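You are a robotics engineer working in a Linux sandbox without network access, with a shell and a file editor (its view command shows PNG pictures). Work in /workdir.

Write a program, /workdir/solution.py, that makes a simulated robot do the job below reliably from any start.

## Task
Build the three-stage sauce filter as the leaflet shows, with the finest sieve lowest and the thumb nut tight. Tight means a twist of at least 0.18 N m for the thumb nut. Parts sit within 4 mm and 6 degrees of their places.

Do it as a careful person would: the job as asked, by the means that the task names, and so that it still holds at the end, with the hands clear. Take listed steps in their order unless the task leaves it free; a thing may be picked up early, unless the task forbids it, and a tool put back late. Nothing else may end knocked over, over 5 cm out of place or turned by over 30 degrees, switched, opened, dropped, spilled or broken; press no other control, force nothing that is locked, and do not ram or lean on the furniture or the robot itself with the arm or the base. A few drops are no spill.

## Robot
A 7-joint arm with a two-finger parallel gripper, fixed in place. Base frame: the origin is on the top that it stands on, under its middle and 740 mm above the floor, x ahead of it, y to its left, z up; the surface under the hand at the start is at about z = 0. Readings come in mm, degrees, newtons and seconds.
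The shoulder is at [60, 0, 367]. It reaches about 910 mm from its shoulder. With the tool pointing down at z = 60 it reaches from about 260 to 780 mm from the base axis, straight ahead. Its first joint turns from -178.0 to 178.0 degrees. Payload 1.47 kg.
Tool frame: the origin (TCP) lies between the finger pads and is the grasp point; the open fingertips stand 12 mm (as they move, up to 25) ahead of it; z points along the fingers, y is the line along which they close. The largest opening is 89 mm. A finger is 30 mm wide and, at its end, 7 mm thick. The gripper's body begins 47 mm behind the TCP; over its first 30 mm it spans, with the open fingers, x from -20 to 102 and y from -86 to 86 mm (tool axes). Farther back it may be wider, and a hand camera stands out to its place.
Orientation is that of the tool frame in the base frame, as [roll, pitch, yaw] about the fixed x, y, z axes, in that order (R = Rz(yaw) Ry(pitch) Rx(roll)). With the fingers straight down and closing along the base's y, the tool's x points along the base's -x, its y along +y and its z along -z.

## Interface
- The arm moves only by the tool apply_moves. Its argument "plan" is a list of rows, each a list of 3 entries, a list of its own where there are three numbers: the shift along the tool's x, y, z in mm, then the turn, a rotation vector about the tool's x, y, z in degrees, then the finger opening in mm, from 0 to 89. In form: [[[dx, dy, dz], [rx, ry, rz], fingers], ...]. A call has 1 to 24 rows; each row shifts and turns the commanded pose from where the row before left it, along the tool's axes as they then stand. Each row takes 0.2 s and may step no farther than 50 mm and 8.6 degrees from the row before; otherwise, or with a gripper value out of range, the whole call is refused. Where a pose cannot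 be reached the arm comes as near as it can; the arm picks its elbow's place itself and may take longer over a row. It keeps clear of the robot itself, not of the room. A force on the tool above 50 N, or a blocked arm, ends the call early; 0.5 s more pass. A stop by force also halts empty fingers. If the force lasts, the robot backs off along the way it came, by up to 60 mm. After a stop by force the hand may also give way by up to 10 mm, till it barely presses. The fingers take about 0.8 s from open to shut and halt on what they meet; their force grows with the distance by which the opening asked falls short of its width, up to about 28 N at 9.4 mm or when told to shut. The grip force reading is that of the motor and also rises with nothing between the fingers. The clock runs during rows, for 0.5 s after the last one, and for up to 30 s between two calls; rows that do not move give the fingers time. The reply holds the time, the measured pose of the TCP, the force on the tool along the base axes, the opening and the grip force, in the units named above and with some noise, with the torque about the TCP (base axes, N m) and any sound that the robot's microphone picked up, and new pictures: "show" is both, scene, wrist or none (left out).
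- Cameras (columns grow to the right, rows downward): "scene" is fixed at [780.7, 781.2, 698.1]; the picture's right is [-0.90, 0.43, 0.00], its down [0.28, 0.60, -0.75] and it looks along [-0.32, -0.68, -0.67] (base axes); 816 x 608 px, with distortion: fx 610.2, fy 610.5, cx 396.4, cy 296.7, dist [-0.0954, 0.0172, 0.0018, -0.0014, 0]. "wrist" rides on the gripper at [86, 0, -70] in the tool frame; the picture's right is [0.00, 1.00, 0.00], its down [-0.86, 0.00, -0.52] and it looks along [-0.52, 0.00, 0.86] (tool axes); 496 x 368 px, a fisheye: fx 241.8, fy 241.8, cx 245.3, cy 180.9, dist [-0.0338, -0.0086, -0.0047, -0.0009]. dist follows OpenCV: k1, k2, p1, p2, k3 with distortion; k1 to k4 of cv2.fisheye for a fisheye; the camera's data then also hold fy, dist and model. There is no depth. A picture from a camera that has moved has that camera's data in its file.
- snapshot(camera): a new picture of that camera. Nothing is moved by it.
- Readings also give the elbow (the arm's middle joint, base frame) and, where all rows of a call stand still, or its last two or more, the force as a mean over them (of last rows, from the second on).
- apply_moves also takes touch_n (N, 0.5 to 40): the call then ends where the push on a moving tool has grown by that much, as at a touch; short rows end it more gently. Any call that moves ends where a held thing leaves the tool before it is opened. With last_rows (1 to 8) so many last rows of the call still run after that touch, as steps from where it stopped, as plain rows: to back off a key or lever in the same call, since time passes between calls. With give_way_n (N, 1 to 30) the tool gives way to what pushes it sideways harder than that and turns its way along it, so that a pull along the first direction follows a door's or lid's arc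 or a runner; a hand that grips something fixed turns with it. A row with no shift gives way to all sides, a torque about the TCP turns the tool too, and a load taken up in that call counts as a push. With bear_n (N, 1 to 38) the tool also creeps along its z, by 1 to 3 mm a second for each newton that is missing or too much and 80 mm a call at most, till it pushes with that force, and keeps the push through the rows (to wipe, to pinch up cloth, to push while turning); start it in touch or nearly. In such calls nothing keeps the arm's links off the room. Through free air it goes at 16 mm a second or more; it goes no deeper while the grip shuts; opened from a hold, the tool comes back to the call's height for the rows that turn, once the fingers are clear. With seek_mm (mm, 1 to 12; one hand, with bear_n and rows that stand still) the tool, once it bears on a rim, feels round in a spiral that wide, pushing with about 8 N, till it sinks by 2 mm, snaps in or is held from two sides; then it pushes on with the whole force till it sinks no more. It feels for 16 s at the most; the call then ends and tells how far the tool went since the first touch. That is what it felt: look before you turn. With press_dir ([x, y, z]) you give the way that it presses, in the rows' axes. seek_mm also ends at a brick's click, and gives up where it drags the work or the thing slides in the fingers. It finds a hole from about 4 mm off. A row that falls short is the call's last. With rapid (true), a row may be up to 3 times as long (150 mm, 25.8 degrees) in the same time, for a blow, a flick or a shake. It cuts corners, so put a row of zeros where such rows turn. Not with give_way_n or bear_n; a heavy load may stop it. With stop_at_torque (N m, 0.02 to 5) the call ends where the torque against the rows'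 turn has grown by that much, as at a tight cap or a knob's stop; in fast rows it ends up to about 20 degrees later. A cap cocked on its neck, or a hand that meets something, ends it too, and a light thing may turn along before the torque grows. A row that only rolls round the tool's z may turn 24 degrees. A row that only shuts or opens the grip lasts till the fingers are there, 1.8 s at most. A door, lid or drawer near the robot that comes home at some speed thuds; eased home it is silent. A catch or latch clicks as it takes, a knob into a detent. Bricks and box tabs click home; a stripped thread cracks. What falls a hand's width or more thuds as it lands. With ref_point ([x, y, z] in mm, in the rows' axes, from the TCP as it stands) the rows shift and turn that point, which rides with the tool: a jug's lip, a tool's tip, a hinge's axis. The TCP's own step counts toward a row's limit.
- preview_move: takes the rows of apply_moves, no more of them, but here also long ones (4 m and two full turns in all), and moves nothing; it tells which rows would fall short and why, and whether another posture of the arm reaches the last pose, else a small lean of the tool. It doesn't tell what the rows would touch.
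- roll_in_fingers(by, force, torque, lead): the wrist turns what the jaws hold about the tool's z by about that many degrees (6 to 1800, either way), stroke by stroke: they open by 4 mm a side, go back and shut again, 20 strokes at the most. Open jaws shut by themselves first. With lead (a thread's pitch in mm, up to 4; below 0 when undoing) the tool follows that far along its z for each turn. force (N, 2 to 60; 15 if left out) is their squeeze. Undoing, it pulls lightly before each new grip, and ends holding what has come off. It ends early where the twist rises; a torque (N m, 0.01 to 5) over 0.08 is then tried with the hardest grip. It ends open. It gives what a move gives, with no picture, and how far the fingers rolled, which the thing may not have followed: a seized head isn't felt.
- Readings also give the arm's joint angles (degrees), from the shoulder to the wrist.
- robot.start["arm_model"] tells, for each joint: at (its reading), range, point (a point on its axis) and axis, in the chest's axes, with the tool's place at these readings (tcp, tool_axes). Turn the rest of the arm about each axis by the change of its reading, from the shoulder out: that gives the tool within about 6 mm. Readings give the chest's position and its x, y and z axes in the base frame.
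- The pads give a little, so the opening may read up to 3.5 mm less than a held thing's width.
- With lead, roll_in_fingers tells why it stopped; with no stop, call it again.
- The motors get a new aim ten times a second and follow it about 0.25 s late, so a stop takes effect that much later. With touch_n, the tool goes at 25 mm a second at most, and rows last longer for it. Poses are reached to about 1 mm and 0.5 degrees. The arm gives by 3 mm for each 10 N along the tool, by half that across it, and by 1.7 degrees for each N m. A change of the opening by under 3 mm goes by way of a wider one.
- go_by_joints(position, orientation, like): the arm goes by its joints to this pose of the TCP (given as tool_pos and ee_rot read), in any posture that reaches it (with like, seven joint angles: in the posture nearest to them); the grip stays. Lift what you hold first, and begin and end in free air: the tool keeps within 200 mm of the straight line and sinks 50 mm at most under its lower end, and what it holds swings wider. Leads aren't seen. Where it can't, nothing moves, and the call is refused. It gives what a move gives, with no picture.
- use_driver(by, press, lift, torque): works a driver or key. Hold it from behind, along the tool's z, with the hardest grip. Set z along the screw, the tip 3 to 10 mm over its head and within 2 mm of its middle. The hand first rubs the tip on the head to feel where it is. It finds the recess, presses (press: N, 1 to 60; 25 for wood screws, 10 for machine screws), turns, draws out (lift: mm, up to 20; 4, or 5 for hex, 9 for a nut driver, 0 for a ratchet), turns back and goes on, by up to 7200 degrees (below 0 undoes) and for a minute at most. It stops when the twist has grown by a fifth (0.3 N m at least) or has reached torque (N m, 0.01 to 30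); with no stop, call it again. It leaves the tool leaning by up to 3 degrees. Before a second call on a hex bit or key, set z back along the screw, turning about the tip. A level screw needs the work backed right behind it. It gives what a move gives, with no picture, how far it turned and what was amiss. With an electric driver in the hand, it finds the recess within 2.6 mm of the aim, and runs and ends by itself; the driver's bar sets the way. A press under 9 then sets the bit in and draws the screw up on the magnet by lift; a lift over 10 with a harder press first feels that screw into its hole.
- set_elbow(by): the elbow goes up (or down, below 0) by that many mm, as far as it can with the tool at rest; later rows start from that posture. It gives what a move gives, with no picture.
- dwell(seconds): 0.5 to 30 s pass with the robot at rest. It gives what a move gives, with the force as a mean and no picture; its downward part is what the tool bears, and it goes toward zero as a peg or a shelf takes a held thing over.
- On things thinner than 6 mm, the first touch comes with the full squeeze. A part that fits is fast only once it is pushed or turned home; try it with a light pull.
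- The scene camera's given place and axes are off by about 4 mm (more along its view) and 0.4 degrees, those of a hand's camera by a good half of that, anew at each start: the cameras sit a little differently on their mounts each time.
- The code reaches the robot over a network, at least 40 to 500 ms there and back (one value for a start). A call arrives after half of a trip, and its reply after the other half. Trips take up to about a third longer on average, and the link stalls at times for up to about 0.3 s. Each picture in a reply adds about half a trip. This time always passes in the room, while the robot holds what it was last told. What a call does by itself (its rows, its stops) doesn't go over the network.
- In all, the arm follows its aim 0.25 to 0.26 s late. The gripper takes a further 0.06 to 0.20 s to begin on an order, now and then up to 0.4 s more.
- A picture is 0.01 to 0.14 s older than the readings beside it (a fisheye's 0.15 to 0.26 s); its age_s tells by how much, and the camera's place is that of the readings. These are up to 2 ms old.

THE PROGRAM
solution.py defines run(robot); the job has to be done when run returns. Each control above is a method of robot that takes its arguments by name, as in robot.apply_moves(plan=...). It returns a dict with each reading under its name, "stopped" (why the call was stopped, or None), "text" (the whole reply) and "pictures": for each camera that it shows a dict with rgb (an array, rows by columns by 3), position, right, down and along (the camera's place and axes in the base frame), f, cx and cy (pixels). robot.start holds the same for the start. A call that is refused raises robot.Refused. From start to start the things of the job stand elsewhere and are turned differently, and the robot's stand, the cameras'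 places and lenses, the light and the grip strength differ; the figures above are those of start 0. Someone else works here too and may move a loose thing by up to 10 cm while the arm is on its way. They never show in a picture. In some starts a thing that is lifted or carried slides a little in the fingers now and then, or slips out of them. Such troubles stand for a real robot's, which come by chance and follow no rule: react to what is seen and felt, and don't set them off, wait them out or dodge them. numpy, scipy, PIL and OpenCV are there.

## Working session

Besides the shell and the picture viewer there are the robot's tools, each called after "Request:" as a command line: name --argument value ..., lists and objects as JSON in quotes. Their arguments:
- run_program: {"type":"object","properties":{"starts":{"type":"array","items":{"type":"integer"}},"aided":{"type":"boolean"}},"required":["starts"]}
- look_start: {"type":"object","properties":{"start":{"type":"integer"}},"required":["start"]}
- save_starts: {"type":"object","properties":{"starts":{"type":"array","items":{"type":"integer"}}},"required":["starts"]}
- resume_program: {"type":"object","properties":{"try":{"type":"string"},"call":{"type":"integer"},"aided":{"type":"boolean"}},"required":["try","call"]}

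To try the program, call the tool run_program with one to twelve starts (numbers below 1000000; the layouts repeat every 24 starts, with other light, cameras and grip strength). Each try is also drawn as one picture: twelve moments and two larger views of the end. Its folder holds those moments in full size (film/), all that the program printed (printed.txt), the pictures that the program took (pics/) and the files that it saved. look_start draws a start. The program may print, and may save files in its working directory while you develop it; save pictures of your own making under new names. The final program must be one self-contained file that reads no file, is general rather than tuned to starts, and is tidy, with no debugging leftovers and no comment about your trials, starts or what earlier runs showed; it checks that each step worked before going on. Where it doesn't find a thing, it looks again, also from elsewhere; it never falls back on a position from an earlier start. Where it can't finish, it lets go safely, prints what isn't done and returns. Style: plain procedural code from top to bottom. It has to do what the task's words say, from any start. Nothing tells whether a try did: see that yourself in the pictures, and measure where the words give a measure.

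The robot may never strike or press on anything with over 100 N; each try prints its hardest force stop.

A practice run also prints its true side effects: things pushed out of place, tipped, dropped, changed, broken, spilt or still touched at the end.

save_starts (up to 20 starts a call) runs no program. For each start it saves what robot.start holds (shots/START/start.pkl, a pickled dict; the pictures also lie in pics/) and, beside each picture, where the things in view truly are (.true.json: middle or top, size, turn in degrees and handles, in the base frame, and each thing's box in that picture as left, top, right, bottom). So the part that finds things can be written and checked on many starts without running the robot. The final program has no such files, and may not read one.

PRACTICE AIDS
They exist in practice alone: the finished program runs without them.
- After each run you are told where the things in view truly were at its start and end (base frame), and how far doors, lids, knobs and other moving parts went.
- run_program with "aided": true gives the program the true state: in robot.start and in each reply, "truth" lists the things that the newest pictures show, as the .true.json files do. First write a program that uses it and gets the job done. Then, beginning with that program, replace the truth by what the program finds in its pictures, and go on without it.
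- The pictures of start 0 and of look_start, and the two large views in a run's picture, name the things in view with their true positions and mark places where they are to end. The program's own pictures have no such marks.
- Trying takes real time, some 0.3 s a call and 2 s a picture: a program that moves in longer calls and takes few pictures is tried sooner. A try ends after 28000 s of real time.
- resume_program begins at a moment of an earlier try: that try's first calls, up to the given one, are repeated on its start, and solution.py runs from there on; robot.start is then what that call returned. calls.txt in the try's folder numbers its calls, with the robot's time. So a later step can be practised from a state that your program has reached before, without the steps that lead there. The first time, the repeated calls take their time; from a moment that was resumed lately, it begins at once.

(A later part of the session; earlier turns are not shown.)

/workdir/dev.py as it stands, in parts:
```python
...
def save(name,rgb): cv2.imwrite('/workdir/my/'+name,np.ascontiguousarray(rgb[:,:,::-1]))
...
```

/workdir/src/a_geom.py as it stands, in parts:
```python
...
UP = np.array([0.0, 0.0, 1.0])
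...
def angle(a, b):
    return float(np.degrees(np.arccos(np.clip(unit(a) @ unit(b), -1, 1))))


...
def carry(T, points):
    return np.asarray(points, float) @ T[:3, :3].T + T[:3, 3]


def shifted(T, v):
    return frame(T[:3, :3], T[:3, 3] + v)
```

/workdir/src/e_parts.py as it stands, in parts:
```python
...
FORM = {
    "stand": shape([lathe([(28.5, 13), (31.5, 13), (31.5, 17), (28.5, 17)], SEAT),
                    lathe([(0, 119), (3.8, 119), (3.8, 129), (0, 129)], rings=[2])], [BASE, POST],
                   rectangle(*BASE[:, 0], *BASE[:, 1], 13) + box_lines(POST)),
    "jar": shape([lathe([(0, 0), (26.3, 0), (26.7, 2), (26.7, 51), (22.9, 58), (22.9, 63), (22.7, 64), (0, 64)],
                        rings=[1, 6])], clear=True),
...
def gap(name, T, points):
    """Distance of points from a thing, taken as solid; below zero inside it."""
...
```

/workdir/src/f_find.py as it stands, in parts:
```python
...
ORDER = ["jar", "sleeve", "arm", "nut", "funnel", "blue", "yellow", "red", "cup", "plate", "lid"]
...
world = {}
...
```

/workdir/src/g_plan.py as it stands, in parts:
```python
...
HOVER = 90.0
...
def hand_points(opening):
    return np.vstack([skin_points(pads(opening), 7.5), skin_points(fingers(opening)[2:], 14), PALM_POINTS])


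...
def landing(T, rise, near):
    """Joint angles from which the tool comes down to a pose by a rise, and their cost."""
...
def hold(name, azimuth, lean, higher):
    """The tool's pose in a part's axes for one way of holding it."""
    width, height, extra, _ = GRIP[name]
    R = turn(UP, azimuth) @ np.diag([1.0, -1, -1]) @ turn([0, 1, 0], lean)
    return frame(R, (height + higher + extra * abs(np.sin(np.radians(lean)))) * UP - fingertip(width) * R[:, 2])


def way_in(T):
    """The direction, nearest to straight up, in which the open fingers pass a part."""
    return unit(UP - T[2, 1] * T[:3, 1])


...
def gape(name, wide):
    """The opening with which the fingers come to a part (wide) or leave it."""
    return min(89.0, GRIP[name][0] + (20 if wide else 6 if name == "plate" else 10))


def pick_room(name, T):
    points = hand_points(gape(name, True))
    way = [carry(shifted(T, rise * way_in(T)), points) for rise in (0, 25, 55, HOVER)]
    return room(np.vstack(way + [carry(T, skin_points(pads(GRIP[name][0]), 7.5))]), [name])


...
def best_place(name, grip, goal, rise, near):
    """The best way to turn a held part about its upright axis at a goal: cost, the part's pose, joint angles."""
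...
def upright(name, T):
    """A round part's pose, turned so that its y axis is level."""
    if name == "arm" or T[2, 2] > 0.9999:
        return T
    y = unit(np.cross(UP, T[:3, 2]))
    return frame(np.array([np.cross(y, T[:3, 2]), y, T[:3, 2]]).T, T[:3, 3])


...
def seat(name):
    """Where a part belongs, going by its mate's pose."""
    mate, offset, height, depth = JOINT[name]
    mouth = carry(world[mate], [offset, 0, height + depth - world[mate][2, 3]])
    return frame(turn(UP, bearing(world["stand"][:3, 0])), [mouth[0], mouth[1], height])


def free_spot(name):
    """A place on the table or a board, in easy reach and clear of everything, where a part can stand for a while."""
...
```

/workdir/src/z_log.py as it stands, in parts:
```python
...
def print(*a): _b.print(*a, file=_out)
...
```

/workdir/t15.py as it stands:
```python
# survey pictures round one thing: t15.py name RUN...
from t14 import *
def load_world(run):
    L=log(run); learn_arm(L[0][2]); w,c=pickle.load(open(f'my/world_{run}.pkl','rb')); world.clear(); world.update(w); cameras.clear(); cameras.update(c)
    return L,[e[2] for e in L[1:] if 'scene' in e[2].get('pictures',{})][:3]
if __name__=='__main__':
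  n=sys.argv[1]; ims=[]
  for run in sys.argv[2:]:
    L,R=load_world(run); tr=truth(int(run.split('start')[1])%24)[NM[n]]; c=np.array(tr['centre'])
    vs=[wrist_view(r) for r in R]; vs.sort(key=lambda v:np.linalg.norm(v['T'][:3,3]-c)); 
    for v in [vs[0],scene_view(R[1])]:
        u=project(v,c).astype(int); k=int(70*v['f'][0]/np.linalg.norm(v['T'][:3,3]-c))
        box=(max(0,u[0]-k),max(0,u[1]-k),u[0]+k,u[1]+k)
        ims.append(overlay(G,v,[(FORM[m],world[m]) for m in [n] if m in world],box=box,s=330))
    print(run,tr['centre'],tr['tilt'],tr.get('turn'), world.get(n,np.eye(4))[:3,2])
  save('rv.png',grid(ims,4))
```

View /workdir/my/rv.png

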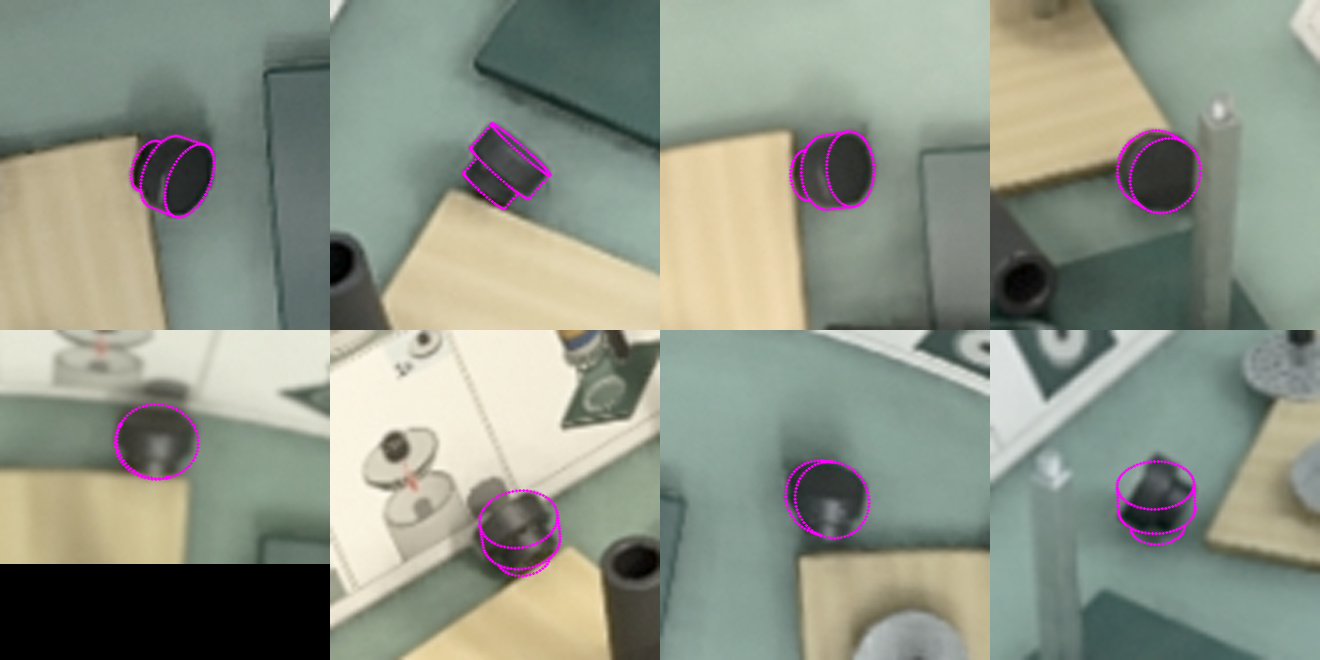

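```bash
cd /workdir; cat > t16.py <<'E'
from t15 import *
for run in ['009_start19','009_start10']:
    load_world(run)
    for n in ORDER[:3]: world[n]=seat(n)
    n='nut'; T=upright(n,world[n]); q0=np.array([0,0,0,110,0,60,0.]); print(run,T[:3,3],T[:3,2],'low',carry(T,FORM[n]['points'])[:,2].min(),'spot',free_spot(n)[:3,3])
    for az in (0,180):
      for lean in range(-70,71,10):
        t=T@hold(n,az,lean,0)
        if t[2,2]>-.35: continue
        j,c=landing(t,HOVER*way_in(t),q0)
        pts=np.vstack([carry(shifted(t,r*way_in(t)),hand_points(gape(n,True))) for r in (0,25,55,90)])
        g=sorted((round(gap(m,P,pts).min(),1),m) for m,P in world.items() if m!=n)[:2]
        print(az,lean,f'tilt {angle(-t[:3,2],UP):.0f} cost {c:.1f} room {pick_room(n,t):.1f} low {pts[:,2].min():.1f}',g, 'place %.1f'%best_place(n,hold(n,az,lean,0),free_spot(n),40,q0)[0])
E
python t16.py | sed 's/np.float64//g'
```

```text
009_start19 [569.82 139.44  10.61] [-0.85 -0.37  0.38] low -0.5303951860572749 spot [404.75 282.88   0.  ]
0 0 tilt 68 cost 1.1 room -53.5 low -54.5 [((-16.7), 'jar'), ((-12.7), 'sleeve')] place 0.7
0 10 tilt 58 cost 0.8 room -30.3 low -31.3 [((-18.3), 'jar'), ((-11.1), 'sleeve')] place 0.8
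0 20 tilt 48 cost 0.8 room -14.7 low -6.8 [((-14.7), 'jar'), ((-9.2), 'sleeve')] place 1.0
0 30 tilt 38 cost 0.8 room -13.9 low 7.8 [((-13.9), 'jar'), ((-8.8), 'sleeve')] place 1.1
0 40 tilt 28 cost 0.6 room -11.6 low 10.9 [((-11.6), 'jar'), ((-9.5), 'arm')] place 1.3
0 50 tilt 18 cost 0.6 room -3.7 low 14.0 [((-3.7), 'jar'), ((-2.9), 'arm')] place 1.6
0 60 tilt 8 cost 0.7 room 0.4 low 17.1 [((0.4), 'arm'), ((10.6), 'right board')] place 1.9
0 70 tilt 2 cost 0.8 room 6.2 low 18.9 [((6.2), 'arm'), ((9.3), 'right board')] place inf
180 -70 tilt 2 cost 0.1 room 7.0 low 18.9 [((9.3), 'right board'), ((13.2), 'stand')] place inf
180 -60 tilt 8 cost 0.1 room 8.6 low 17.1 [((10.6), 'right board'), ((12.2), 'stand')] place inf
180 -50 tilt 18 cost 0.2 room -2.4 low 14.0 [((-2.4), 'arm'), ((6.1), 'stand')] place inf
180 -40 tilt 28 cost 0.2 room -9.5 low 10.9 [((-9.5), 'arm'), ((-5.7), 'sleeve')] place 1.1
180 -30 tilt 38 cost 0.3 room -8.9 low 7.8 [((-8.9), 'jar'), ((-8.8), 'sleeve')] place 0.9
180 -20 tilt 48 cost 0.4 room -14.3 low 4.9 [((-14.3), 'jar'), ((-9.2), 'sleeve')] place 0.9
180 -10 tilt 58 cost 0.5 room -18.3 low 2.2 [((-18.3), 'jar'), ((-11.1), 'sleeve')] place 0.8
180 0 tilt 68 cost 0.9 room -16.7 low -0.1 [((-16.7), 'jar'), ((-12.7), 'sleeve')] place 0.7
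009_start10 [457.59 -21.06  11.06] [ 0.67 -0.64  0.37] low -0.14088135262184842 spot [ 400.08 -295.04    0.  ]
0 0 tilt 68 cost 0.3 room -53.6 low -54.6 [((-8.2), 'sleeve'), ((-6.8), 'arm')] place 0.7
0 10 tilt 58 cost 0.2 room -30.5 low -31.5 [((-8.0), 'arm'), ((-7.8), 'sleeve')] place 0.8
0 20 tilt 48 cost 0.2 room -7.9 low -7.0 [((-7.9), 'arm'), ((-6.9), 'sleeve')] place 1.0
0 30 tilt 38 cost 0.1 room -7.5 low 8.2 [((-7.5), 'sleeve'), ((-5.7), 'arm')] place 1.1
0 40 tilt 28 cost 0.1 room -8.0 low 11.2 [((-8.0), 'arm'), ((-4.9), 'sleeve')] place 1.3
0 50 tilt 18 cost 0.1 room -9.5 low 14.3 [((-9.5), 'sleeve'), ((-9.2), 'arm')] place 1.6
0 60 tilt 8 cost 0.1 room -5.9 low 17.4 [((-5.9), 'arm'), ((-2.7), 'sleeve')] place 1.9
0 70 tilt 2 cost 0.2 room -8.9 low 19.4 [((-8.9), 'arm'), ((-1.8), 'stand')] place inf
180 -70 tilt 2 cost 0.4 room 10.3 low 19.4 [((13.2), 'right board'), ((17.3), 'stand')] place inf
180 -60 tilt 8 cost 0.4 room 7.1 low 17.4 [((7.1), 'arm'), ((14.2), 'stand')] place inf
180 -50 tilt 18 cost 0.4 room -5.4 low 14.3 [((-5.4), 'arm'), ((-0.5), 'stand')] place inf
180 -40 tilt 28 cost 0.5 room -8.0 low 11.2 [((-8.0), 'arm'), ((-6.0), 'sleeve')] place 1.1
180 -30 tilt 38 cost 0.5 room -7.7 low 8.2 [((-7.7), 'arm'), ((-7.5), 'sleeve')] place 1.0
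180 -20 tilt 48 cost 0.5 room -7.9 low 5.3 [((-7.9), 'arm'), ((-6.9), 'sleeve')] place 0.9
180 -10 tilt 58 cost 0.6 room -8.0 low 2.6 [((-8.0), 'arm'), ((-7.8), 'sleeve')] place 0.8
180 0 tilt 68 cost 0.6 room -8.2 low 0.3 [((-8.2), 'sleeve'), ((-6.1), 'arm')] place 0.7
```

```bash
cd /workdir; python t15.py cup 011_start18 009_start10 011_start17 009_start6 && cp my/rv.png my/a.png && python t15.py jar 009_start14 009_start6 && python -c "
from dev import *
save('rv.png',np.vstack([cv2.imread('my/a.png')[:,:1320,::-1],cv2.imread('my/rv.png')[:,:1320,::-1]]))"
```

```text
011_start18 [233.0, -218.0, 28.0] 18 None [0. 0. 1.]
009_start10 [785.0, -310.0, 28.0] 17 None [0.29 0.24 0.93]
011_start17 [788.0, -308.0, 27.0] 16 None [0.32 0.21 0.92]
009_start6 [319.0, -83.0, 32.0] 0 None [-0. -0.  1.]
009_start14 [716.0, 237.0, 38.0] 16 None [ 0.18 -0.18  0.97]
009_start6 [714.0, 474.0, 42.0] 0 None [ 0. -0.  1.]
```

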